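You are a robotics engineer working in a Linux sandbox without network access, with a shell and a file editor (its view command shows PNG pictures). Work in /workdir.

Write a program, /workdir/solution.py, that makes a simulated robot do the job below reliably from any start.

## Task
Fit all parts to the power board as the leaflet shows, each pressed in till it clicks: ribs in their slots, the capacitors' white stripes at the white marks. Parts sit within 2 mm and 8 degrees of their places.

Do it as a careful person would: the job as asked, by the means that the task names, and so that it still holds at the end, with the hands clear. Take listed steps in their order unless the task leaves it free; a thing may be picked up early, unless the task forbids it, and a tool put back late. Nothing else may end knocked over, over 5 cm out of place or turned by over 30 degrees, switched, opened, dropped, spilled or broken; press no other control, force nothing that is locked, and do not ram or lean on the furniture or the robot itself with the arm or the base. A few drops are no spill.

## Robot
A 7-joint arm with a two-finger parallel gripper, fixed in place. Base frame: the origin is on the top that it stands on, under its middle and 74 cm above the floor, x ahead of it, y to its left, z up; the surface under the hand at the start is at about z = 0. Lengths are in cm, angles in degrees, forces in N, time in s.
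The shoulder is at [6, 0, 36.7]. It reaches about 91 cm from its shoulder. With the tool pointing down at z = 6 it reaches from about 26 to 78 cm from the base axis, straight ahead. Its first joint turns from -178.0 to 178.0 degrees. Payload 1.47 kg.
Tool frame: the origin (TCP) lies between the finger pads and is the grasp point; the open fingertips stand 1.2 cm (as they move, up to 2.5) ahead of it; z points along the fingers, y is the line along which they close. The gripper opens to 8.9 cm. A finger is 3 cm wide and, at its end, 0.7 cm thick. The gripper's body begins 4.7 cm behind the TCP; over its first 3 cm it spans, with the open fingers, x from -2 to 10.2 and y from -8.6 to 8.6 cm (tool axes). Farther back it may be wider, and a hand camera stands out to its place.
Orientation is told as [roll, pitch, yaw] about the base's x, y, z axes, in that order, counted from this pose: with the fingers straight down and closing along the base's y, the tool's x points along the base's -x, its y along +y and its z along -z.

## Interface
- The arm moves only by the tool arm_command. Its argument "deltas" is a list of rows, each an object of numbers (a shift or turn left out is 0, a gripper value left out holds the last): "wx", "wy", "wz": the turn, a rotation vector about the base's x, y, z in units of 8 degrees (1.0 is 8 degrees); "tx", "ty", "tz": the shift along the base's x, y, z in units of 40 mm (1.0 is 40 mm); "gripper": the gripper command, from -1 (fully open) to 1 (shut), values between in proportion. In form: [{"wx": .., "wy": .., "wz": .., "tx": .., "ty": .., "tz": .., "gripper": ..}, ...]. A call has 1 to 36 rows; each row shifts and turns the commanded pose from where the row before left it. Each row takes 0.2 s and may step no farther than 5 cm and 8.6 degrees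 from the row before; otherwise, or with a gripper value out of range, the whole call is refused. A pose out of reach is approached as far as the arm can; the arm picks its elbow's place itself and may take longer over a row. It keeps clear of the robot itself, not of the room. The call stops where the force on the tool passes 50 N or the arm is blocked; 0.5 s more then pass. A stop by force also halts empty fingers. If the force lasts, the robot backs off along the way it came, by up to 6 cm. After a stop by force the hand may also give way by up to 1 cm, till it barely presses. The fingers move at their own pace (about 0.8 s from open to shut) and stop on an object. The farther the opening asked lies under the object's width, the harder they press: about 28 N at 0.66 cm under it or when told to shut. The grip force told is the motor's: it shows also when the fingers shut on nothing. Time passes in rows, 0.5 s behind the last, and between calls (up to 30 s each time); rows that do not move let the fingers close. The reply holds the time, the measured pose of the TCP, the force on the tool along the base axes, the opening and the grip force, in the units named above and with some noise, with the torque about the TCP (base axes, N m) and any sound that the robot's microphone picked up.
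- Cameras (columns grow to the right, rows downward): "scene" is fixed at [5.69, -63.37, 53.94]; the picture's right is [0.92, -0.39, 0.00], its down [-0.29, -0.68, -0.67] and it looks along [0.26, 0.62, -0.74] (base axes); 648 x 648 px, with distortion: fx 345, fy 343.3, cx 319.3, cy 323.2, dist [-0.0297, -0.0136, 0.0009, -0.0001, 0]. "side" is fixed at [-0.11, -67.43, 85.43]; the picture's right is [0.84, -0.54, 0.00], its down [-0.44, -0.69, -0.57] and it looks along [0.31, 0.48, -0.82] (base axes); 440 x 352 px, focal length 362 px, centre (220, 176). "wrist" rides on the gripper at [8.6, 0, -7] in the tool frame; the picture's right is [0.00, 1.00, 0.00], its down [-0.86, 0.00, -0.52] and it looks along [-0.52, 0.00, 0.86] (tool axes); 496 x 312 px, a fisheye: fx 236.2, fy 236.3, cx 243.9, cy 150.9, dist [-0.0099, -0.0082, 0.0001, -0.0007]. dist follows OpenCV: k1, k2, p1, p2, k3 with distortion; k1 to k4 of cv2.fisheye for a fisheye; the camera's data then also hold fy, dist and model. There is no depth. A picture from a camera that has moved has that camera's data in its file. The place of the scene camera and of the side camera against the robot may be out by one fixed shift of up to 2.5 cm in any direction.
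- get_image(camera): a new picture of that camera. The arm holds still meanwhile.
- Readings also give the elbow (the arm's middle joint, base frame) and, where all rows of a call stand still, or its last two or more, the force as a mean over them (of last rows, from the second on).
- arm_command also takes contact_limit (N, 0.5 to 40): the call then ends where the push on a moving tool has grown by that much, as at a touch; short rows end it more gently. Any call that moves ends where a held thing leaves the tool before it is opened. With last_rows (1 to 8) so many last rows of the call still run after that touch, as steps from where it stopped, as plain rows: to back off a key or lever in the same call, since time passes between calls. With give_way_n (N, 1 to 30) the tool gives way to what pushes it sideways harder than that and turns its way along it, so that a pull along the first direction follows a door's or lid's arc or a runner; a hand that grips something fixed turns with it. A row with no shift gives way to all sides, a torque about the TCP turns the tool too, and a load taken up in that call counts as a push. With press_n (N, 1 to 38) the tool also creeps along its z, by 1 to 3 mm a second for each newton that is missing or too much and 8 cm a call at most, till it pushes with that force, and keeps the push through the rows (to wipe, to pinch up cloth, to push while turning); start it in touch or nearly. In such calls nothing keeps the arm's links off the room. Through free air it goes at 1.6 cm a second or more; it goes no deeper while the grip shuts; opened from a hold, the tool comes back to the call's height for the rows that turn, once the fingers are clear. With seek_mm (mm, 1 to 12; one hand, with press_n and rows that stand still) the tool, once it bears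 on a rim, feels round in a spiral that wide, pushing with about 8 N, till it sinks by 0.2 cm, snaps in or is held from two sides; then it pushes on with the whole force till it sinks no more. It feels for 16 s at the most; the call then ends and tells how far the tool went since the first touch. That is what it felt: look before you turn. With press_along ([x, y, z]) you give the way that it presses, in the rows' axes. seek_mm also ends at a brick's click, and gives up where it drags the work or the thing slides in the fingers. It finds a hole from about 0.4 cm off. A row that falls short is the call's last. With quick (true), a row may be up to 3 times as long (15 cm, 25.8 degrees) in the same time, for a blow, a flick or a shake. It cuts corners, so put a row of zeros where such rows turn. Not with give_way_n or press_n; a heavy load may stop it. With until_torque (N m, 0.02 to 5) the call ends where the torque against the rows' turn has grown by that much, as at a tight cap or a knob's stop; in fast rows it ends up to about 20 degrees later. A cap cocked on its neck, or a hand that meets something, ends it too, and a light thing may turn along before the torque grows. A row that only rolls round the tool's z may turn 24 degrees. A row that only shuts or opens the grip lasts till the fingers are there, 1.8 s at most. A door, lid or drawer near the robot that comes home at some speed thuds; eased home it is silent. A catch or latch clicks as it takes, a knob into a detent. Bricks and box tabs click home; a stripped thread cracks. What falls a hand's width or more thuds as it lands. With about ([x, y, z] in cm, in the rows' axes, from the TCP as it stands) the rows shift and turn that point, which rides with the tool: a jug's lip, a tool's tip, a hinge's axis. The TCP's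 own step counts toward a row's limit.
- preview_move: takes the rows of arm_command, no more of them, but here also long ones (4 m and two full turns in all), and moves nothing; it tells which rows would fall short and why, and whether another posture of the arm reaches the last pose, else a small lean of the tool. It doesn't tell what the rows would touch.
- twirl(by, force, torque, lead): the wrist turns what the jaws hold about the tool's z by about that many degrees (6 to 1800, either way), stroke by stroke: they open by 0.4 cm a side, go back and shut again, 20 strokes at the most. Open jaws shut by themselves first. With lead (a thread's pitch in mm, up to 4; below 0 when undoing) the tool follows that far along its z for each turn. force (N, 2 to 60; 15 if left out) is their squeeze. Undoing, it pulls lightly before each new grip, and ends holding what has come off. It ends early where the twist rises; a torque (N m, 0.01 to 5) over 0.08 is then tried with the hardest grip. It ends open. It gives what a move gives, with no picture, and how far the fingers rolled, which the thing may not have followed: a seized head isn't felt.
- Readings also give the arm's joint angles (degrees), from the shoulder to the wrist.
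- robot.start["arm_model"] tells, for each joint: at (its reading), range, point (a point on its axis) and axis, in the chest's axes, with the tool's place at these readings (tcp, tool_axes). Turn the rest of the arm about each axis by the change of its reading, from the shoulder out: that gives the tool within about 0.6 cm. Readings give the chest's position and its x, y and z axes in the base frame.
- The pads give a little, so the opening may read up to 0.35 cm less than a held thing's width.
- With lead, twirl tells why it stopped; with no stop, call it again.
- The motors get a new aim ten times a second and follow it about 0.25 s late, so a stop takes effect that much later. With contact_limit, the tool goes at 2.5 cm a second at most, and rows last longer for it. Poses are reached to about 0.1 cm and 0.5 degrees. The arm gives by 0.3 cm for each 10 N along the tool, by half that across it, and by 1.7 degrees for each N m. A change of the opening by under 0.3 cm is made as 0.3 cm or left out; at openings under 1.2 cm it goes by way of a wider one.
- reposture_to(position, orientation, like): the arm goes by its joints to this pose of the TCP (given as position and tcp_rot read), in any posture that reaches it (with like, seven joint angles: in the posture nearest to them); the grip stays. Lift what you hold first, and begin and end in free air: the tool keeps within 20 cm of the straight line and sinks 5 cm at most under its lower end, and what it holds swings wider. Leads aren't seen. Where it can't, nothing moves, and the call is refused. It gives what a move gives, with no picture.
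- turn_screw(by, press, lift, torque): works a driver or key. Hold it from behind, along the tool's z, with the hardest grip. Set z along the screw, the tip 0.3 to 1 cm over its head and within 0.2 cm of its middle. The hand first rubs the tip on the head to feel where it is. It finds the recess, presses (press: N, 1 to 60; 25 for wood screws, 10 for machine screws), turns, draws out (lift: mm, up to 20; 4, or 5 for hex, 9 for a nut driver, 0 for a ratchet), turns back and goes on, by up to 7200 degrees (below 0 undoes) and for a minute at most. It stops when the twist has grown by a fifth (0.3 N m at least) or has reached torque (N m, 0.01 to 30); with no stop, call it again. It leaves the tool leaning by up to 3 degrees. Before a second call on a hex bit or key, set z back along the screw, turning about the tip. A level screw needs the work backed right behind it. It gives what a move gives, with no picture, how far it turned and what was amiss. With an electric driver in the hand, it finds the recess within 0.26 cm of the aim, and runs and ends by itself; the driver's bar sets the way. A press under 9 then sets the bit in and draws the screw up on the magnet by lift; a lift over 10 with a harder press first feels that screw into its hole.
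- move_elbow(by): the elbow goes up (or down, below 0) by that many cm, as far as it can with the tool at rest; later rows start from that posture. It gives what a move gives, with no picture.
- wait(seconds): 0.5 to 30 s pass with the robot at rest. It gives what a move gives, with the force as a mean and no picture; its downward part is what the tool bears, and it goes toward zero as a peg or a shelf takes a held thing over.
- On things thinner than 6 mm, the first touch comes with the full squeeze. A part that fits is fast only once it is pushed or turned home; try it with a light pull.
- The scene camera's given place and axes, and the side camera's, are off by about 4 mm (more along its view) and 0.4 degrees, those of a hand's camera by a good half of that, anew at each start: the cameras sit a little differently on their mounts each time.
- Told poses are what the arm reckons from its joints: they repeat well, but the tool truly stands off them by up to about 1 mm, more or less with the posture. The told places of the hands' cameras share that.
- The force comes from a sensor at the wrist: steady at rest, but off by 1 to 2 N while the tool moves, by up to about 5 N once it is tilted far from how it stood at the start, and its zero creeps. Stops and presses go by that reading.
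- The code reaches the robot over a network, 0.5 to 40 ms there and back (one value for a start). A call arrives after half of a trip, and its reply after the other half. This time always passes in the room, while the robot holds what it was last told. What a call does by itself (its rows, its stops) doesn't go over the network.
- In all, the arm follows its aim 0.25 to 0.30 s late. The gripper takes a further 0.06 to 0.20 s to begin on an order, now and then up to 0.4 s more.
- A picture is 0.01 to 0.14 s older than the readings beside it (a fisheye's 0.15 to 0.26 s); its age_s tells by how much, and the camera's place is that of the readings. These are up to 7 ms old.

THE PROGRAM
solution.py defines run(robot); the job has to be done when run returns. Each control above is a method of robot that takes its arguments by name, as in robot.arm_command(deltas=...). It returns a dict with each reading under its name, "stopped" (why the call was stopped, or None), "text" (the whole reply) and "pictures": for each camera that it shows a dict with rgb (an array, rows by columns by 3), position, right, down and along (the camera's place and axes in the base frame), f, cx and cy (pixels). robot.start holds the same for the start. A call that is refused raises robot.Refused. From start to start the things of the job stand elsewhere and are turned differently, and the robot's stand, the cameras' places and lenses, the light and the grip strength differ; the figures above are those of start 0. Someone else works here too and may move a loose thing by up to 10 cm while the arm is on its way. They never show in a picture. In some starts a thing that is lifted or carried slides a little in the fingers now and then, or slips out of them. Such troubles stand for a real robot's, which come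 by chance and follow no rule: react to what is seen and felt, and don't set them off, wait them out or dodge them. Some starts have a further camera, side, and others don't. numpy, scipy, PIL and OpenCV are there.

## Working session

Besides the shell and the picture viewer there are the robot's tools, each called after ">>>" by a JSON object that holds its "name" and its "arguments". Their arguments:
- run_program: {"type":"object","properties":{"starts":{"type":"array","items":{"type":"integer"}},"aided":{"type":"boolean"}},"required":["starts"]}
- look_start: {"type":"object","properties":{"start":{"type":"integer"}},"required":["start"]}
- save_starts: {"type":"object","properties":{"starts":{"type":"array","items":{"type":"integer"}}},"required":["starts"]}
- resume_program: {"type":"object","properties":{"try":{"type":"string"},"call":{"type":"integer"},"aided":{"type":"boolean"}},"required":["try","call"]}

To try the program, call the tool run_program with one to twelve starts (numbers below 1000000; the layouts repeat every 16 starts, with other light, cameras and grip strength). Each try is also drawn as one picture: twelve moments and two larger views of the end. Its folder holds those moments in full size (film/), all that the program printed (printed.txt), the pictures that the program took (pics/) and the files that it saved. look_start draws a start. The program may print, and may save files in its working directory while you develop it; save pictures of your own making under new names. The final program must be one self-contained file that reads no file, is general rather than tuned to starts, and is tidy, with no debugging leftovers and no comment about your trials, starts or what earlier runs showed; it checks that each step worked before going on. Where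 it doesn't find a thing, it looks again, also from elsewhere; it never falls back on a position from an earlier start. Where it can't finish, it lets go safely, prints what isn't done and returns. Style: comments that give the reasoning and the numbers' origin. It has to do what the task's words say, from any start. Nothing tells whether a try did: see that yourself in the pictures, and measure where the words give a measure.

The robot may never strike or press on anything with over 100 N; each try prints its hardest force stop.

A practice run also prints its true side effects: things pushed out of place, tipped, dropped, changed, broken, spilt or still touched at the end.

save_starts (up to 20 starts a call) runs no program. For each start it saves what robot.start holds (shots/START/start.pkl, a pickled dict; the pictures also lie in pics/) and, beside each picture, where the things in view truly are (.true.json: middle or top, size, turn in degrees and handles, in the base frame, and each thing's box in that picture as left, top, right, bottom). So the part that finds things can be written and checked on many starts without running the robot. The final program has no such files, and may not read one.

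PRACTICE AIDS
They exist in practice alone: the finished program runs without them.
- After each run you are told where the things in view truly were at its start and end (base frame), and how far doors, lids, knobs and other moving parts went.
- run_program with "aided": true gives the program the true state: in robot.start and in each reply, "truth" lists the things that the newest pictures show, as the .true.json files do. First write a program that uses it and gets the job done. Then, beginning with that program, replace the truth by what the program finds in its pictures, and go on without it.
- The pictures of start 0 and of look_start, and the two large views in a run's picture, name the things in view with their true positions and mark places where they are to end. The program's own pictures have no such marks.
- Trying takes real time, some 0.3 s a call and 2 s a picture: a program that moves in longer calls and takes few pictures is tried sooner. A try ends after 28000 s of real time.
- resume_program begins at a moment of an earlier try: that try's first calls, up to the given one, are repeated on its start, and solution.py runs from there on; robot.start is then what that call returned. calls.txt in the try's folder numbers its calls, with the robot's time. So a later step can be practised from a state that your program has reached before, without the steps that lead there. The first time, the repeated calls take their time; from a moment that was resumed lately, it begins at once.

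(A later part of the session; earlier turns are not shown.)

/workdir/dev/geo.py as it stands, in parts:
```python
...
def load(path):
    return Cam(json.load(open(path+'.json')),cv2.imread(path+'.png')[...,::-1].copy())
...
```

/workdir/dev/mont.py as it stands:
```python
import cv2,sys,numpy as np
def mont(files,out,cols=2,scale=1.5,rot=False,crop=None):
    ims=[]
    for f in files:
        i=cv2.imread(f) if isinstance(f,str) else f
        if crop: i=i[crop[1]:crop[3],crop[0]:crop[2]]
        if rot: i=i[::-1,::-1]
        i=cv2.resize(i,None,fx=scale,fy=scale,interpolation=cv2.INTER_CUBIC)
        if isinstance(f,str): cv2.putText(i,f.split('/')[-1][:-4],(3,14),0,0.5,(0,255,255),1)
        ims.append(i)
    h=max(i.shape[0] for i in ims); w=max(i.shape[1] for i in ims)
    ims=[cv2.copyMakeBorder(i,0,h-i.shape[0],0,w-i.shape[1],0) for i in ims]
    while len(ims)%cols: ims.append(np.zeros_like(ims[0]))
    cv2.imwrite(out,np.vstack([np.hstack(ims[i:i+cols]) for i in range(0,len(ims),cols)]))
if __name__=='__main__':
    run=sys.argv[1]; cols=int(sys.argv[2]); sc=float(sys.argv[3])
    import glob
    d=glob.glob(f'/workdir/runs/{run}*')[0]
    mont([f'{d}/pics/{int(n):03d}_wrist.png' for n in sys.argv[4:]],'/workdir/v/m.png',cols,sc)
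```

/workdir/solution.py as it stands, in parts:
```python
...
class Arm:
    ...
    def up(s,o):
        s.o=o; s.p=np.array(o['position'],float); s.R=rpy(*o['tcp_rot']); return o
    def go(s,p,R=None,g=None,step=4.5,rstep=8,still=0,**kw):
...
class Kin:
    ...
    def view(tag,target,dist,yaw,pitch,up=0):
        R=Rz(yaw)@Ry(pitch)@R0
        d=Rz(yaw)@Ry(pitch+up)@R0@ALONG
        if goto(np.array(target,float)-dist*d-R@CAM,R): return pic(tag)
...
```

View /workdir/runs/004_start15/film.png

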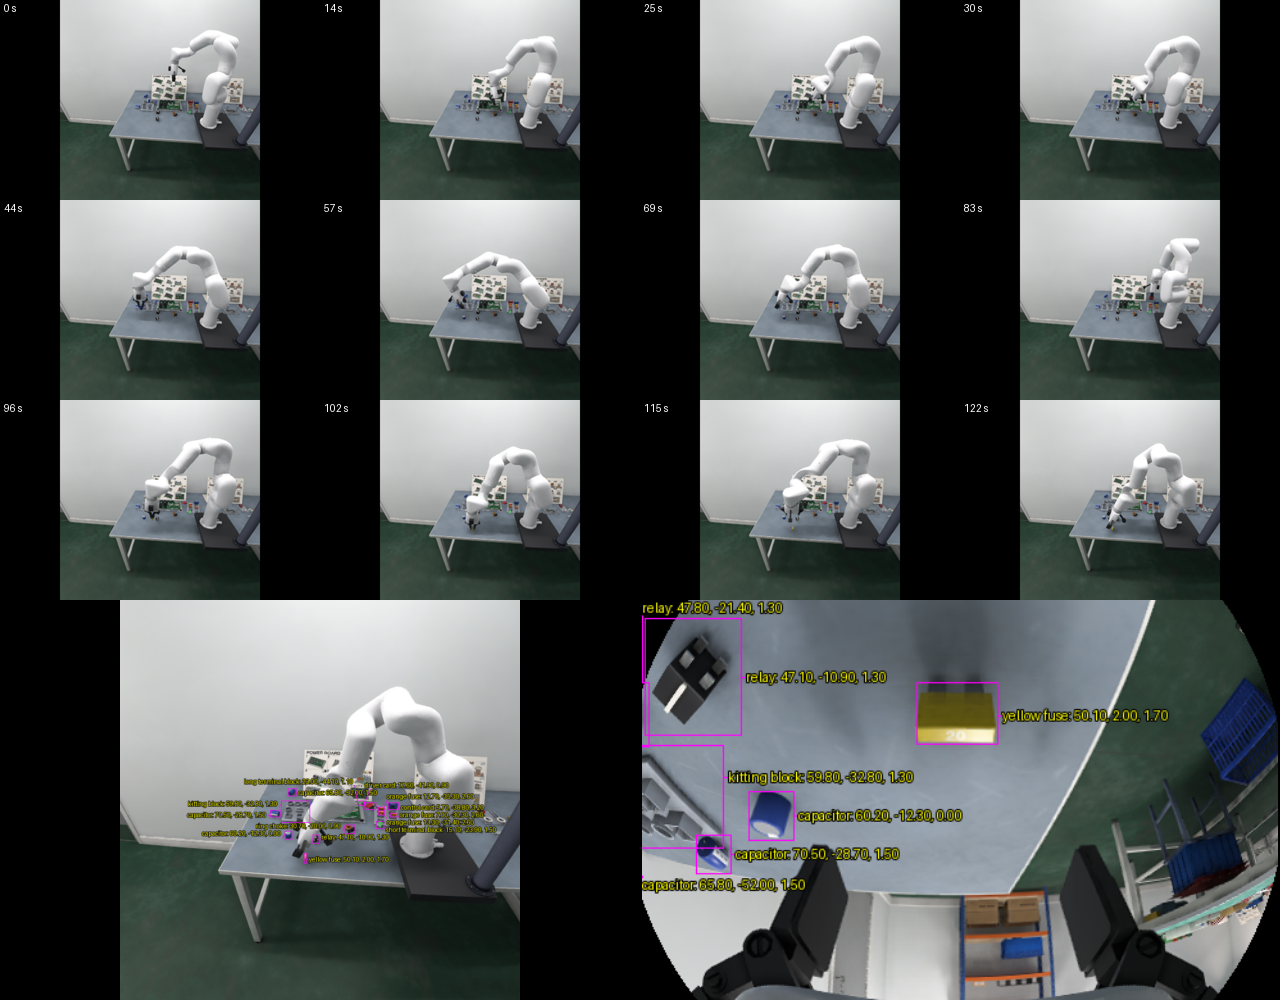

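```bash
cd /workdir; python3 -c "
import sys; sys.path.insert(0,'dev')
from mont import *
import pickle
L=pickle.load(open('runs/004_start15/log.pkl','rb'))
for l in L:
    if l[0].startswith('cap'): print(l[0],l[2]['time_s'],[(t['centre'],t['tilt'],t['yaw']) for t in l[3] if t['name']=='capacitor' and t['centre'][1]>-20])
L1=pickle.load(open('runs/004_start11/log.pkl','rb'))
print([(i,l[0]) for i,l in enumerate(L)]); print([(i,l[0]) for i,l in enumerate(L1)])
a=[l[1]['rgb'][:150,169:319,::-1] for l in L1 if 'terminal block lying' in l[0]]+[l[1]['rgb'][:150,169:319,::-1] for l in L if ' up' in l[0]][:7]
b=[l[1]['rgb'][150:300,169:319,::-1] for l in L1+L if l[0].endswith('held')]
mont(a+b,'v/m.png',7,1.8)
"
```

```text
capacitor pre 36.2 []
capacitor held 39.5 []
capacitor held2 45.3 [([62.0, -11.9, 7.6], 0, 90.0)]
capacitor up 53.7 [([61.2, -11.8, 0.1], 4, 89.0)]
capacitor up 58.5 [([60.2, -12.3, 0.0], 0, 89.0)]
capacitor up 63.2 [([60.2, -12.3, 0.0], 0, 89.0)]
capacitor up 70.9 [([60.2, -12.3, 0.0], 0, 89.0)]
[(0, 'ring choke lying'), (1, 'ring choke lying'), (2, 'ring choke lying'), (3, 'ring choke lying'), (4, 'capacitor pre'), (5, 'capacitor held'), (6, 'capacitor held2'), (7, 'capacitor up'), (8, 'capacitor up'), (9, 'capacitor up'), (10, 'capacitor up'), (11, 'driver card pre'), (12, 'driver card held'), (13, 'yellow fuse pre'), (14, 'yellow fuse held'), (15, 'yellow fuse held2'), (16, 'yellow fuse up'), (17, 'yellow fuse up'), (18, 'yellow fuse up'), (19, 'yellow fuse up')]
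[(0, 'long terminal block lying'), (1, 'long terminal block lying'), (2, 'long terminal block lying'), (3, 'long terminal block lying'), (4, 'long terminal block pre'), (5, 'long terminal block held'), (6, 'short terminal block lying'), (7, 'short terminal block lying'), (8, 'short terminal block lying'), (9, 'short terminal block pre'), (10, 'short terminal block held'), (11, 'relay lying'), (12, 'relay lying'), (13, 'relay pre'), (14, 'relay held')]
```

View /workdir/v/m.png

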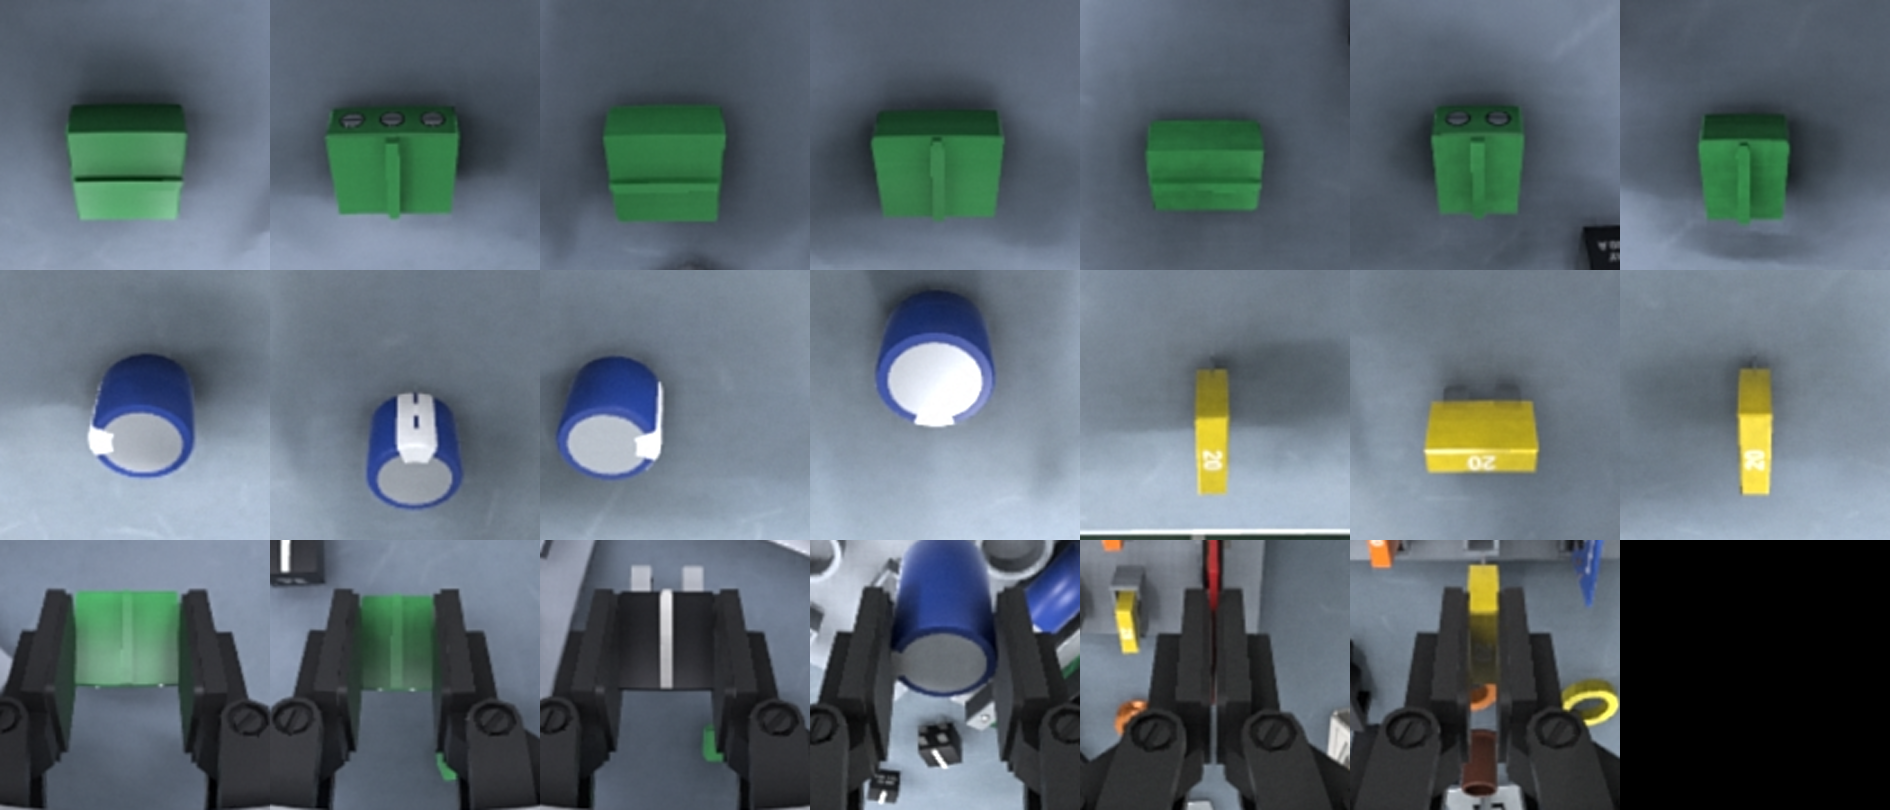

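```bash
cd /workdir
python3 -c "
import sys; sys.path.insert(0,'dev')
from mont import *
mont([f'shots/{s}/pics/000_wrist.png' for s in range(16)],'v/m.png',4,.9)
"
```

```text
(no output)
```

View /workdir/v/m.png

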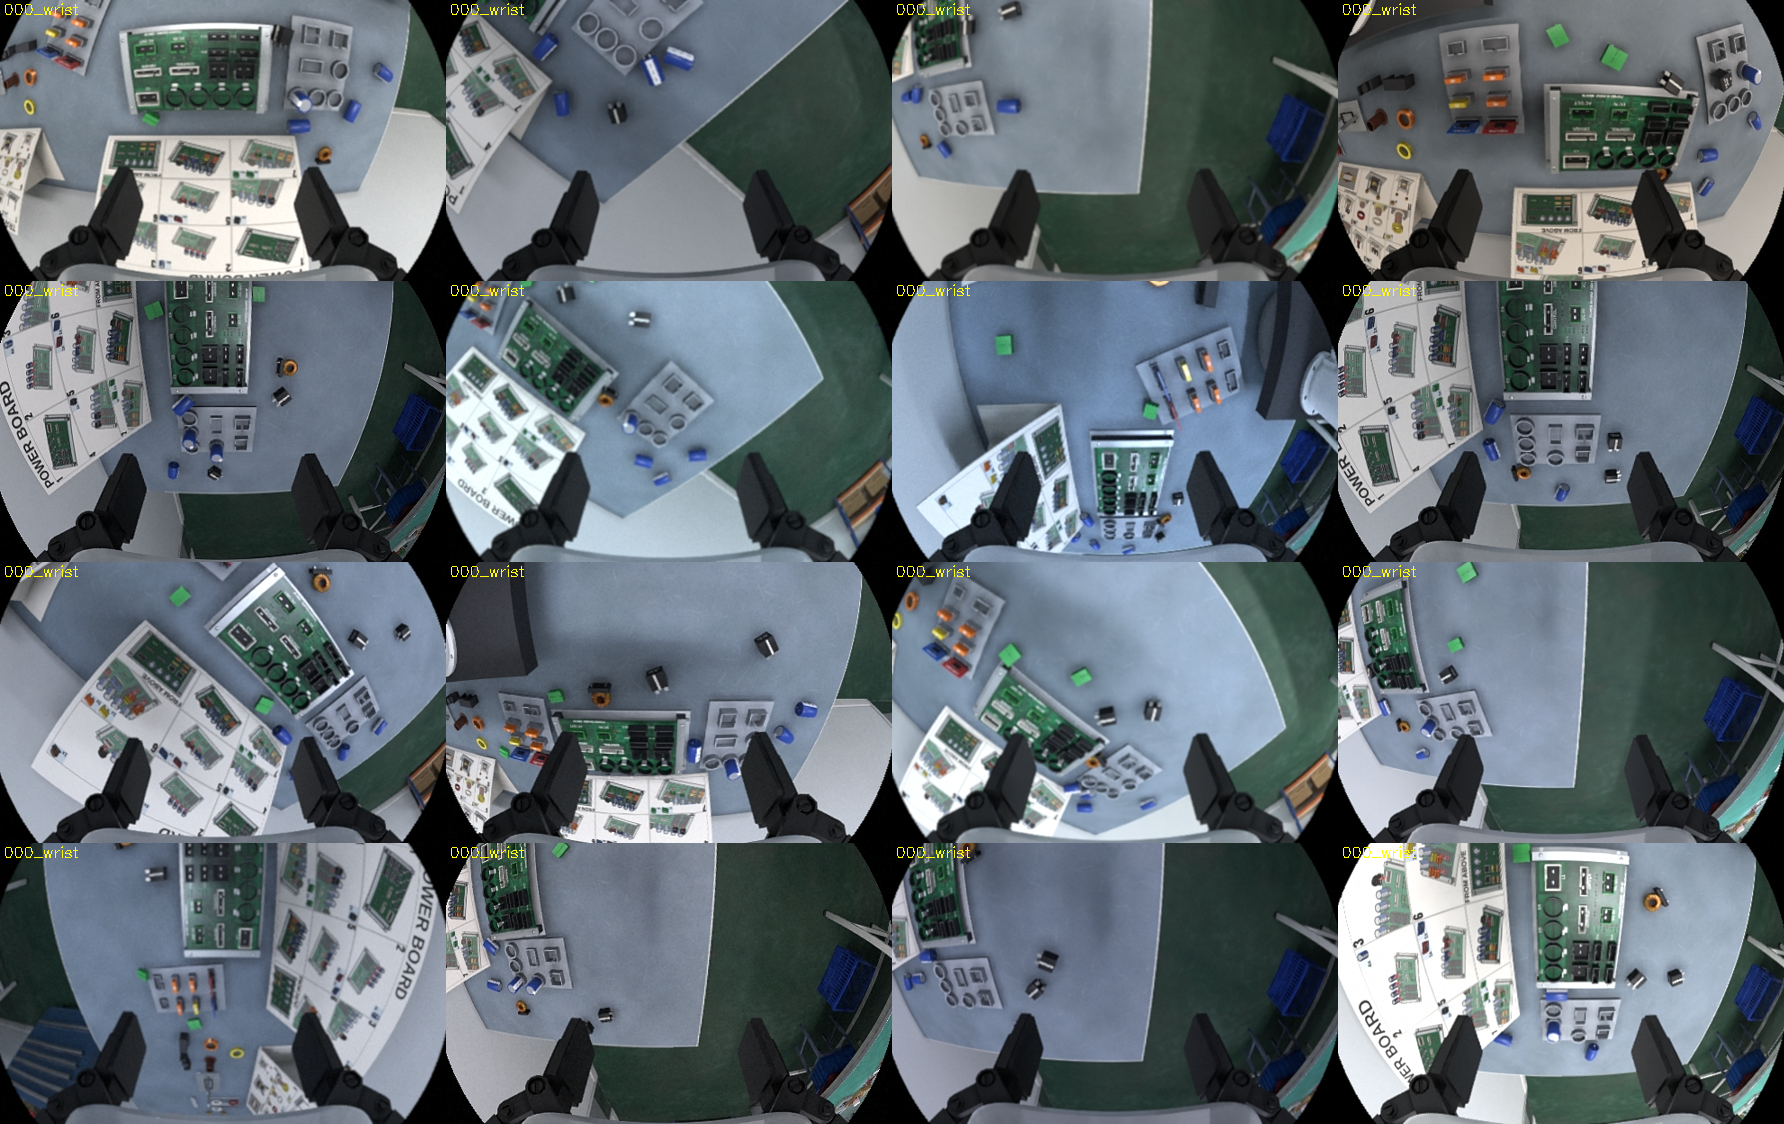

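```bash
mkdir -p /workdir/dev/src; cd /workdir/dev; cat > src/00_head.py <<'EOF'
"""Fit the fifteen parts to the power board, in the leaflet's order.

Everything is found by laying solid models over the hand camera's pictures. A part that
lies on its side is taken with a leaning hand, stood up, and taken anew from above; then
it is set into its socket by sight and touch and pressed till it clicks.
Lengths are in cm, angles in degrees, forces in N. A pose is a 4 x 4 matrix.
"""
import itertools

import cv2
import numpy as np
from scipy.spatial.transform import Rotation

X, Y, Z = np.eye(3)
DOWN = np.diag([-1.0, 1.0, -1.0])       # the tool's axes at roll = pitch = yaw = 0


class Trouble(Exception):
    """A step didn't work out; the caller looks again and tries another way."""


# ---------------------------------------------------------------------------- poses

def turn(axis, degrees):
    """The rotation matrix about a unit axis."""
    return cv2.Rodrigues(np.radians(degrees) * np.asarray(axis, float))[0]


def pose(at=(0, 0, 0), rotation=None, yaw=0.0):
    T = np.eye(4)
    T[:3, :3] = turn(Z, yaw) if rotation is None else rotation
    T[:3, 3] = at
    return T


def inverse(T):
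    return pose(-T[:3, :3].T @ T[:3, 3], T[:3, :3].T)


def carry(T, points):
    return np.asarray(points, float) @ T[:3, :3].T + T[:3, 3]


def shifted(T, by):
    return pose(T[:3, 3] + by, T[:3, :3])


def nudged(T, step):
    """T shifted by step[:3] and turned about its own origin by step[3:] (radians)."""
    return pose(T[:3, 3] + step[:3], cv2.Rodrigues(np.asarray(step[3:], float))[0] @ T[:3, :3])


def offset(A, B):
    """The step that nudges B to A."""
    return np.r_[A[:3, 3] - B[:3, 3], Rotation.from_matrix(A[:3, :3] @ B[:3, :3].T).as_rotvec()]


def apart(A, B):
    """Distance and angle between two poses."""
    step = offset(A, B)
    return np.linalg.norm(step[:3]), np.degrees(np.linalg.norm(step[3:]))


def unit(v):
    return v / np.maximum(np.linalg.norm(v, axis=-1, keepdims=True), 1e-9)


def heading(v):
    return np.degrees(np.arctan2(v[1], v[0]))


def lean(v):
    """The angle between a unit vector and the vertical."""
    return np.degrees(np.arccos(np.clip(v[..., 2], -1, 1)))


def levelled(T):
    return pose(T[:3, 3], yaw=heading(T[:3, 0]))


CORNERS = np.array(list(itertools.product((-1.0, 1.0), repeat=3)))
QUARTER_TURNS = np.round(Rotation.create_group("O").as_matrix())    # the 24 of a cube
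EOF
cat > src/10_models.py <<'EOF'


# --------------------------------------------------------------------------- models
# The sizes were measured in close pictures of the things. Colours are as the camera
# shows them on a face turned to the light, in a picture where the table reads TABLE.

TABLE = np.array([120.0, 134.0, 152.0])
BLACK, WHITE, METAL = (50, 50, 54), (225, 225, 222), (175, 178, 184)
GREY, RESIST, COPPER = (160, 163, 175), (45, 100, 65), (180, 110, 50)
BLUE, GREEN, RED = (45, 70, 170), (70, 170, 85), (175, 48, 52)
ORANGE, YELLOW = (225, 115, 42), (215, 190, 45)


class Solid:
    """A box or, with a bore, a tube round its own z (a cylinder if the bore is 0)."""

    def __init__(self, T, half, colour, bore=None):
        self.T, self.half, self.colour, self.bore = T, np.array(half, float), colour, bore
        self.turned = not np.allclose(T[:3, :3], np.eye(3))

    def placed(self, T):
        return Solid(T @ self.T, self.half, self.colour, self.bore)

    def hit(self, origin, rays):
        """For rays (3 x ...) from an origin: how far each goes, and which face it meets."""
        o = [origin[k] - self.T[k, 3] for k in range(3)]
        if self.turned:
            R = self.T[:3, :3].astype(np.float32)
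            o = [sum(R[j, k] * o[j] for j in range(3)) for k in range(3)]
            rays = np.tensordot(R.T, rays, 1)
        o = [np.float32(v) for v in o]
        half = self.half.astype(np.float32)
        near, far = [], []
        for k in (range(3) if self.bore is None else (2,)):
            per = 1 / (rays[k] + np.float32(1e-12))
            mid, span = -o[k] * per, half[k] * np.abs(per)
            near.append(mid - span)
            far.append(mid + span)
        if self.bore is None:
            t = np.maximum(np.maximum(near[0], near[1]), near[2])
            met = t < np.minimum(np.minimum(far[0], far[1]), far[2])
            face = np.where(t == near[2], 2, t == near[1])
        else:
            flat = rays[0] ** 2 + rays[1] ** 2 + np.float32(1e-12)
            mid = -(o[0] * rays[0] + o[1] * rays[1]) / flat
            miss = (o[0] * rays[1] - o[1] * rays[0]) ** 2 / flat     # squared, from the axis
            if np.all(flat < 1e-9):
                mid, miss = near[0], o[0] ** 2 + o[1] ** 2
            outer = np.sqrt(np.maximum(half[0] ** 2 - miss, 0) / flat)
            inner = np.sqrt(np.maximum(np.float32(self.bore) ** 2 - miss, 0) / flat)
            t = np.maximum(near[0], mid - outer)
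            in_bore = np.abs(t - mid) < inner
            face = np.where(in_bore, 1, 2 * (t == near[0]))
            t = np.where(in_bore, mid + inner, t)
            met = t < np.minimum(far[0], mid + outer)
        return np.where(met & (t > 0), t, np.float32(np.inf)), face


def box(x, y, z, colour):
    """A box; each extent is a pair (from, to) or half a width about 0."""
    low, high = np.array([(-e, e) if np.isscalar(e) else e for e in (x, y, z)], float).T
    return Solid(pose((low + high) / 2), np.abs(high - low) / 2, colour)


def tube(x, y, z, radius, colour, bore=0.0):
    return Solid(pose((x, y, (z[0] + z[1]) / 2)), (radius, radius, (z[1] - z[0]) / 2), colour, bore)


def moved(solids, T):
    return [s.placed(T) for s in solids]


class Model:
    def __init__(self, solids):
        self.solids = solids
        self.corners = np.array([carry(s.T, CORNERS * s.half) for s in solids])
        self.colours = np.repeat([s.colour for s in solids], 3, axis=0).astype(np.float32)


class Kind(Model):
    """A kind of part. Its origin is the middle of its outline, z is up and a rib is at +y.

    half: half its outline. body: the extent in z of what the fingers may hold. hue: the
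    colour that gives it away. twofold: it fits either way round.
    """

    def __init__(self, name, half, body, hue, solids, twofold=False):
        super().__init__(solids)
        self.name, self.half, self.body = name, np.array(half, float), body
        self.hue, self.twofold = hue, twofold


def capacitor_solids(foot=-2.1, top=2.5, radius=1.5, lid=1.17, stripe=0.48, proud=1.54, tab=0.9):
    return [tube(0, 0, (foot, top - 0.08), radius, BLUE),
            tube(0, 0, (foot, top - 0.01), radius - 0.08, BLUE),
            tube(0, 0, (top - 0.1, top), lid, METAL),
            box(stripe, (-proud, -1.3), (foot + 0.15, top - 0.1), WHITE),
            box(0.4, (-1.45, -tab), (top - 0.1, top + 0.02), WHITE),
            box(0.09, (0.42, 0.58), (-2.5, foot), METAL),
            box(0.09, (-0.58, -0.42), (-2.5, foot), METAL)]


def choke_solids(foot=-2.0, deck=-1.05, hub=0.68, outer=1.7, inner=0.62, thick=0.8, pin_x=1.3, pin_y=0.5):
    ring = [tube(0, 0, (-thick + 0.3, thick - 0.3), outer, COPPER, inner),
            tube(0, 0, (-thick, thick), outer - 0.2, COPPER, inner + 0.15)]
    pins = [box((x - 0.08, x + 0.08), (y - 0.08, y + 0.08), (-2.4, foot), METAL)
            for x in (-pin_x, pin_x) for y in (-pin_y, pin_y)]
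    return [box(1.9, 1.0, (foot, deck), BLACK), *moved(ring, pose((0, 0, hub), turn(X, 90))), *pins]


def relay_solids(foot=-1.1, rib=0.16, proud=1.55, rib_top=1.8, blade_x=0.75, blade_y=0.7, wide=0.3, thin=0.04):
    blades = [box((x - wide, x + wide), (y - thin, y + thin), (-1.9, foot), METAL)
              for x in (-blade_x, blade_x) for y in (-blade_y, blade_y)]
    return [box(1.4, 1.3, (foot, 1.9), BLACK), box(rib, (1.3, proud), (foot, rib_top), WHITE), *blades]


def card_solids(colour, plug=-1.5, wide=2.2, deep=0.4, edge=-1.5, thin=0.09, rib=-1.2, chip=0.2):
    return [box(2.6, thin, (edge, 2.3), colour), box(wide, deep, (-2.3, plug), BLACK),
            box(0.8, (-0.3, 0), (chip - 0.45, chip + 0.45), BLACK),
            box((rib - 0.15, rib + 0.15), (deep, deep + 0.2), (-2.3, plug), METAL)]


def fuse_solids(colour, foot=-0.5, blade_x=0.72, wide=0.4):
    return [box(1.45, 0.4, (foot, 1.7), colour),
            *[box((x - wide, x + wide), 0.04, (-1.7, foot), METAL) for x in (-blade_x, blade_x)]]


def terminal_solids(ways, rib=0.16, proud=0.95, rib_top=1.35, screw=0.3, hole=0.0):
    """A terminal block has a screw on top and a wire hole in front for each way, 1.1 apart."""
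    solids = [box(0.55 * ways, 0.75, 1.5, GREEN), box(rib, (0.75, proud), (-1.5, rib_top), GREEN)]
    for x in 1.1 * (np.arange(ways) - (ways - 1) / 2):
        solids += [tube(x, 0, (1.4, 1.52), screw, (85, 90, 92)),
                   box((x - 0.28, x + 0.28), (-0.76, -0.7), (hole - 0.3, hole + 0.3), BLACK)]
    return solids


CAPACITOR = Kind("capacitor", (1.5, 1.5, 2.5), (-2.1, 2.5), "blue", capacitor_solids())
CHOKE = Kind("ring choke", (1.9, 1.0, 2.4), (-2.0, 2.4), "copper", choke_solids(), twofold=True)
RELAY = Kind("relay", (1.4, 1.3, 1.9), (-1.1, 1.9), "black", relay_solids())
CONTROL = Kind("control card", (2.6, 0.45, 2.3), (-1.5, 2.3), "blue", card_solids(BLUE))
DRIVER = Kind("driver card", (2.6, 0.45, 2.3), (-1.5, 2.3), "red", card_solids(RED))
FUSE_20 = Kind("yellow fuse", (1.45, 0.4, 1.7), (-0.5, 1.7), "yellow", fuse_solids(YELLOW), twofold=True)
FUSE_40 = Kind("orange fuse", (1.45, 0.4, 1.7), (-0.5, 1.7), "copper", fuse_solids(ORANGE), twofold=True)
SHORT = Kind("short terminal block", (1.1, 0.75, 1.5), (-1.5, 1.5), "green", terminal_solids(2))
LONG = Kind("long terminal block", (1.65, 0.75, 1.5), (-1.5, 1.5), "green", terminal_solids(3))
EOF
cat > src/20_vision.py <<'EOF'


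# --------------------------------------------------------------------------- vision

def blur(image, sigma):
    return cv2.GaussianBlur(image, (0, 0), sigma)


def grow(mask, pixels):
    size = 2 * int(round(pixels)) + 1
    return cv2.dilate(mask.astype(np.uint8), cv2.getStructuringElement(cv2.MORPH_ELLIPSE, (size, size))) > 0


def fill(image, known, sigma):
    """The image carried on smoothly from its known pixels into the others."""
    known = known.astype(np.float32)
    total, weight = 1e-9 * TABLE.astype(np.float32), 1e-9
    for scale, share in ((1, 1), (3, 1e-2), (8, 1e-4)):
        total = total + share * blur(image * known[..., None], sigma * scale)
        weight = weight + share * blur(known, sigma * scale)[..., None]
    return total / weight


def hue_mask(image, hue):
    """The pixels that show a part's colour; the limits lie midway to the table's."""
    r, g, b = np.moveaxis(image + 8, -1, 0)
    if hue == "blue":
        return (b > 1.65 * g) & (b > 1.9 * r)
    if hue == "green":
        return (g > 1.4 * r) & (g > 1.3 * b) & (g > 50)
    if hue == "copper":
        return (r > 1.8 * b) & (r > 1.25 * g) & (g > 1.15 * b)
    if hue == "yellow":
        return (g > 1.8 * b) & (r < 1.3 * g) & (r > 0.9 * g)
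    if hue == "red":
        return (r > 1.8 * g) & (g < 1.15 * b)
    return (np.maximum(np.maximum(r, g), b) < 80) & (b < 1.25 * r) & (g < 1.2 * r) & (r < 1.3 * b)


class View:
    """A picture with its camera. mount corrects the told place of the hand's camera."""

    def __init__(self, picture, mount=np.eye(4), gain=1.0):
        axes = np.array([picture["right"], picture["down"], picture["along"]], float).T
        self.told = pose(picture["position"], Rotation.from_matrix(axes).as_matrix())
        self.T = self.told @ mount
        self.rgb = picture["rgb"]
        self.gain = gain
        self.focal = np.array([picture["f"], picture.get("fy", picture["f"])])
        self.centre = np.array([picture["cx"], picture["cy"]])
        self.fisheye = picture.get("model") == "fisheye"
        self.k = np.array(picture.get("dist", np.zeros(5)), float)
        self.hand = []      # the hand's solids, in the base frame

    @property
    def image(self):
        return self.rgb * np.float32(self.gain)

    def stretch(self, square):
        """The lens's radial distortion (its tangential terms stay under half a pixel)."""
        terms = self.k[:4] if self.fisheye else self.k[[0, 1, 4]]
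        return np.polyval(np.r_[terms[::-1], 1], square)

    def project(self, points):
        p = (np.asarray(points) - self.T[:3, 3]) @ self.T[:3, :3]
        side = np.maximum(np.hypot(p[..., 0], p[..., 1]), 1e-9)
        angle = np.arctan2(side, p[..., 2])
        radius = np.minimum(angle, 1.5) if self.fisheye else np.tan(np.minimum(angle, 1.0))
        return p[..., :2] * (radius * self.stretch(radius ** 2) / side)[..., None] * self.focal + self.centre

    def rays(self, u, v):
        """Unit rays through pixels, in the base frame."""
        x, y = (u - self.centre[0]) / self.focal[0], (v - self.centre[1]) / self.focal[1]
        seen = radius = np.maximum(np.hypot(x, y), 1e-9)
        for _ in range(3):
            radius = seen / self.stretch(radius ** 2)
        angle = radius if self.fisheye else np.arctan(radius)
        side = np.sin(angle) / seen
        return np.stack([x * side, y * side, np.cos(angle)], -1) @ self.T[:3, :3].T

    def inside(self, uv, border=2):
        """Whether pixels lie in the picture; the fisheye's goes black 1 radian off its axis."""
        height, width = self.rgb.shape[:2]
        ok = np.all((uv >= border) & (uv <= np.array([width, height]) - 1 - border), -1)
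        off_axis = np.linalg.norm((uv - self.centre) / self.focal, axis=-1)
        return ok & (off_axis < (0.97 if self.fisheye else 1.3))


class Patch:
    """A window of a view round some points, in cells of `step` pixels with `fine` rays a side."""

    def __init__(self, view, points, margin, step=1, fine=1):
        self.view, self.step, self.fine = view, step, fine
        uv = view.project(points.reshape(-1, 3))
        size = np.array(view.rgb.shape[1::-1])
        self.low = np.clip(uv.min(0) - margin, 0, size - 4 * step).astype(int)
        cells = np.maximum((np.minimum(uv.max(0) + margin, size) - self.low) // step, 4).astype(int)
        (u0, v0), (u1, v1) = self.low, self.low + cells * step
        self.size = tuple(cells)
        self.image = self.shrink(view.rgb[v0:v1, u0:u1] * np.float32(view.gain))
        self.origin = view.T[:3, 3]
        grid = self.grid(1)
        self.valid = view.inside(np.stack(grid, -1))
        self.centre_rays = view.rays(*grid)
        rays = view.rays(*self.grid(fine)) if fine > 1 else self.centre_rays
        self.rays = np.ascontiguousarray(np.moveaxis(rays, -1, 0), np.float32)

    def grid(self, fine):
        return np.meshgrid(*[low - 0.5 + (np.arange(n * fine) + 0.5) * self.step / fine
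                             for low, n in zip(self.low, self.size)])

    def shrink(self, image):
        return cv2.resize(image, self.size, interpolation=cv2.INTER_AREA)

    def render(self, model, T):
        """The depth of the model along each ray, and the number of the face met (-1: none)."""
        back = inverse(T)
        origin = carry(back, self.origin)
        rays = np.tensordot(back[:3, :3].astype(np.float32), self.rays, 1)
        uv = (self.view.project(carry(T, model.corners)) - self.low + 0.5) * self.fine / self.step
        low, high = uv.min(1), uv.max(1)
        bulge = 1 + 0.1 * (high - low).max(1, keepdims=True)    # the lens bends long edges
        windows = np.maximum(np.hstack([low - bulge, high + bulge]), 0).astype(int)
        depth = np.full(rays.shape[1:], np.inf, np.float32)
        faces = np.full(rays.shape[1:], -1)
        for n, (solid, (u0, v0, u1, v1)) in enumerate(zip(model.solids, windows)):
            so_far = depth[v0:v1, u0:u1]
            if so_far.size:
                t, face = solid.hit(origin, rays[:, v0:v1, u0:u1])
                nearer = t < so_far
                np.copyto(so_far, t, where=nearer)
                np.copyto(faces[v0:v1, u0:u1], face + 3 * n, where=nearer)
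        return depth, faces

    def nearest(self, depth):
        """The least depth in each cell."""
        if self.fine == 1:
            return depth
        return cv2.erode(depth, np.ones((self.fine, self.fine), np.uint8), anchor=(0, 0))[::self.fine, ::self.fine]

    def depth_of(self, solids):
        if not solids:
            return np.full(self.valid.shape, np.inf, np.float32)
        return self.nearest(self.render(Model(solids), np.eye(4))[0])


class Match(Patch):
    """A patch made ready for laying a model over it near the pose T.

    others: solids that may hide it. slack: how far (cm) it may be from T.
    """

    def __init__(self, view, model, T, others=(), step=1, fine=1, slack=0.3):
        self.range = np.linalg.norm(T[:3, 3] - view.T[:3, 3])
        self.cell = step * self.range / view.focal[0]       # cm to a cell, at the thing
        super().__init__(view, carry(T, model.corners), step * (4 + slack / self.cell), step, fine)
        self.model = model
        self.front = cv2.erode(self.depth_of(list(others)), np.ones((3, 3), np.uint8))
        self.valid &= ~grow(np.isfinite(self.depth_of(view.hand)), 2 / step)
        # What lies behind the thing is guessed from round it, but never from its own colour.
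        covered = np.isfinite(self.nearest(self.render(model, T)[0]))
        if isinstance(model, Kind):
            coloured = hue_mask(self.image, model.hue) & (np.isinf(self.front) | covered)
            covered |= coloured & grow(covered, 1 + 2 * slack / self.cell)
        covered = grow(covered, max(1, 2 / step))
        self.behind = np.where(covered[..., None], fill(self.image, ~covered & self.valid, 1.5), self.image)
        # How many cells a ray's turn moves its picture, to the right and downward.
        r = self.centre_rays
        down, right = np.gradient(r, axis=0), np.gradient(r, axis=1)
        self.per_turn = [n / np.sum(n * d, -1, keepdims=True)
                         for n, d in ((np.cross(down, r), right), (np.cross(right, r), down))]

    def paint(self, faces):
        """The picture that the model would give, each face as bright as it is seen to be."""
        nominal = self.model.colours
        colours = np.vstack([0.75 * nominal, np.zeros((1, 3), np.float32)])
        on = faces >= 0
        which = faces[on]
        rows, columns = np.nonzero(on)
        rows, columns = rows // self.fine, columns // self.fine
        seen = self.visible[rows, columns].astype(np.float32)
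        count = np.bincount(which, seen, len(nominal))[:, None] + 0.5 * self.fine ** 2
        rest = self.behind * (1 - self.shrink(on.astype(np.float32)))[..., None]
        softness = 0.8 / self.step      # the lens's own blur is about 0.8 pixels
        for _ in range(2):
            left = (self.image - blur(self.shrink(colours[faces]) + rest, softness))[rows, columns]
            change = np.stack([np.bincount(which, left[:, c] * seen, len(nominal)) for c in range(3)], 1)
            wanted = colours[:-1] + change / count
            # Shade and sheen change a face's brightness and pale it, but leave its hue.
            bright = np.clip(np.sum(wanted * nominal, 1) / np.sum(nominal ** 2, 1), 0.35, 1.5)[:, None]
            colours[:-1] = np.clip(wanted, bright * nominal - 18, bright * nominal + 24)
        return blur(self.shrink(colours[faces]) + rest, softness)

    def compare(self, T, soften=0.0, edges_only=False):
        """Gauss-Newton terms (H, g) for nudging T, what the model leaves unexplained, and
        what would be left with no model."""
        depth, faces = self.render(self.model, T)
        depth = self.nearest(depth)
        reach = 2 * int(2.5 + 2 * soften) + 1
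        depth = np.where(np.isfinite(depth), depth, cv2.erode(depth, np.ones((reach, reach), np.uint8)))
        self.visible = self.valid & (self.front > np.minimum(depth, 1e3) - 0.15) | self.valid & np.isinf(depth)
        painted = self.paint(faces)
        error = (self.image - painted) * self.visible[..., None]
        hidden = self.valid & ~self.visible
        bare = self.misfit(self.image - self.behind)
        left = np.sum(np.where(hidden, bare, self.misfit(error)))
        if soften:
            error, painted = blur(error, soften), blur(painted, soften)
        if edges_only:
            error = error - blur(error, 3 + 2 * soften)
        slopes = [cv2.Sobel(painted, -1, *order, ksize=1, scale=0.5) for order in ((1, 0), (0, 1))]
        use = self.visible & np.isfinite(depth) & (np.sum(slopes[0] ** 2 + slopes[1] ** 2, -1) > 4)
        error, far = error[use], depth[use][:, None]
        arm = self.origin + self.centre_rays[use] * far - T[:3, 3]
        flows = [np.hstack([d[use], np.cross(arm, d[use])]) / far for d in self.per_turn]
        weight = 1 / (1 + np.sum(error ** 2, 1) / (3 * 30.0 ** 2))
        J = -sum(s[use][:, :, None] * f[:, None, :] for s, f in zip(slopes, flows)).reshape(-1, 6)
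        # Neighbouring cells err alike, so each counts as if its noise were 60 levels.
        weighted = J.T * np.repeat(weight, 3) / 60.0 ** 2
        area = self.cell ** 2
        return weighted @ J, weighted @ error.ravel(), left * area, np.sum(bare * self.valid) * area

    @staticmethod
    def misfit(error):
        """0 to 1 for each cell: half at an error of 30 levels."""
        square = np.mean(error ** 2, -1)
        return square / (square + 30.0 ** 2)


class Fit:
    """A pose with its information matrix; left and bare are areas in square cm."""

    def __init__(self, T, H, left, bare):
        self.T, self.H, self.left, self.bare = T, H, left, bare

    @property
    def share(self):
        """The share of what differs from the background that the model doesn't explain."""
        return (self.left + 0.1) / (self.bare + 0.1)


def belief(sigmas, axes=np.eye(3)):
    """The information matrix of standard errors (3 in cm, 3 in degrees) along given axes."""
    both = np.kron(np.eye(2), axes)
    return both @ np.diag(1 / np.r_[sigmas[:3], np.radians(sigmas[3:])] ** 2) @ both.T


def align(matches, T, softens, prior=None, edges_only=False):
    """Nudge T till the model lies over the pictures; prior is (pose, information)."""
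    for soften in softens:
        terms = [m.compare(T, soften, edges_only) for m in matches]
        seen, g, left, bare = (sum(t) for t in zip(*terms))
        H = seen + belief([1, 1, 1, 30, 30, 30])
        if prior is not None:
            H, g = H + prior[1], g + prior[1] @ offset(prior[0], T)
        step = np.linalg.solve(H, g)
        T = nudged(T, step / max(1, np.linalg.norm(step[:3]) / 0.8, np.linalg.norm(step[3:]) / 0.35))
    return Fit(T, seen, left, bare)
EOF
cat > build.py <<'EOF'
import glob,sys
src=''.join(open(f).read() for f in sorted(glob.glob('/workdir/dev/src/*.py')))
open('/workdir/dev/sol.py','w').write(src)
if len(sys.argv)>1:
    extra=''.join('\n\n'+open(f).read() for f in sys.argv[1:] if f!='final')
    open('/workdir/solution.py','w').write(src+extra)
EOF
python3 build.py
cat > t_util.py <<'EOF'
import sys; sys.path.insert(0,'/workdir/dev')
from sol import *
import sol, pickle, time
from mont import mont
np.set_printoptions(suppress=True,precision=3,linewidth=200)
def he(x): return pose(x[:3],Rotation.from_rotvec(np.array(x[3:6])*.01).as_matrix())
def show(m,T,sc=3):
    m.compare(T); d,f=m.render(m.model,T); p=m.paint(f)
    e=np.clip(128+2*(m.image-p)*m.visible[...,None],0,255)
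    o=np.hstack([m.image,p*(0.6+.4*m.visible[...,None]),e]).clip(0,255).astype(np.uint8)[...,::-1]
    return cv2.resize(o,None,fx=sc*m.step,fy=sc*m.step,interpolation=cv2.INTER_CUBIC)
def desc(T): return '%s rot %s'%(np.round(T[:3,3],2),np.round(Rotation.from_matrix(T[:3,:3]).as_euler('xyz',degrees=True),1))
EOF
cat > t1.py <<'EOF'
from t_util import *
L=pickle.load(open('/workdir/runs/003_start15/log.pkl','rb')); M=he(np.load('/workdir/dev/he15.npy'))
print([np.median(l[1]['rgb'][20:140,100:180].reshape(-1,3),0) for l in L[:15]])
ims=[]
for tag,kind,T in (('choke',CHOKE,pose((30.7,-20,.9),turn(Z,38)@turn(X,93))),('relay',RELAY,pose((47.1,-10.9,1.3),turn(Z,22)@turn(X,90))),('cap',CAPACITOR,pose((70.5,-28.7,1.5),turn(Z,-11)@turn(Y,90)@turn(Z,0)))):
    V=[View(l[1],M,.85) for l in L if l[0]==tag]
    t=time.time(); ms=[Match(v,kind,T,step=2,slack=.6) for v in V]; f=align(ms,T,[1.5,1,1,0,0]); print(time.time()-t,desc(f.T),f.left,f.bare)
    t=time.time(); ms=[Match(v,kind,f.T,fine=2) for v in V]; f=align(ms,f.T,[0,0,0,0],edges_only=True); print(time.time()-t,desc(f.T),f.left,f.bare,np.sqrt(np.diag(np.linalg.inv(f.H))))
    ims+=[show(m,f.T,2.2) for m in ms[:3]]
mont(ims,'/workdir/v/m.png',3,1)
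EOF
python3 t1.py
```

```text
[array([103., 115., 125.]), array([144., 159., 174.]), array([168., 184., 202.]), array([142.5, 158. , 173. ]), array([121., 135., 148.]), array([121., 134., 148.]), array([140., 155., 170.]), array([148., 163., 181.]), array([168., 184., 202.]), array([124., 137., 152.]), array([ 97., 109., 120.]), array([106., 118., 131.]), array([120., 134., 149.]), array([130., 144., 160.]), array([156., 171., 188.])]
0.08400273323059082 [ 30.67 -19.86   0.86] rot [93.7  0.4 38.7] 11.98090529466665 35.94594444697197
0.26421594619750977 [ 30.66 -19.84   0.86] rot [94.6  0.6 38.6] 12.299554827657511 38.07191200360229 [0.003 0.003 0.005 0.003 0.004 0.002]
0.09492921829223633 [ 47.08 -10.83   1.1 ] rot [90.4  0.2 22. ] 18.147105763321797 76.43896205831045
0.2699732780456543 [ 47.09 -10.83   1.09] rot [90.8  0.1 22.1] 14.648746404780102 78.15506328680668 [0.002 0.002 0.001 0.001 0.001 0.001]
0.045236825942993164 [ 70.61 -28.67   1.44] rot [-151.3   89.8 -162.8] 8.976480382100533 23.235711638724908
0.12870240211486816 [ 70.63 -28.69   1.46] rot [144.9  89.8 133.7] 8.6553147586503 23.37076582123915 [0.005 0.005 0.009 0.003 0.002 0.003]
```

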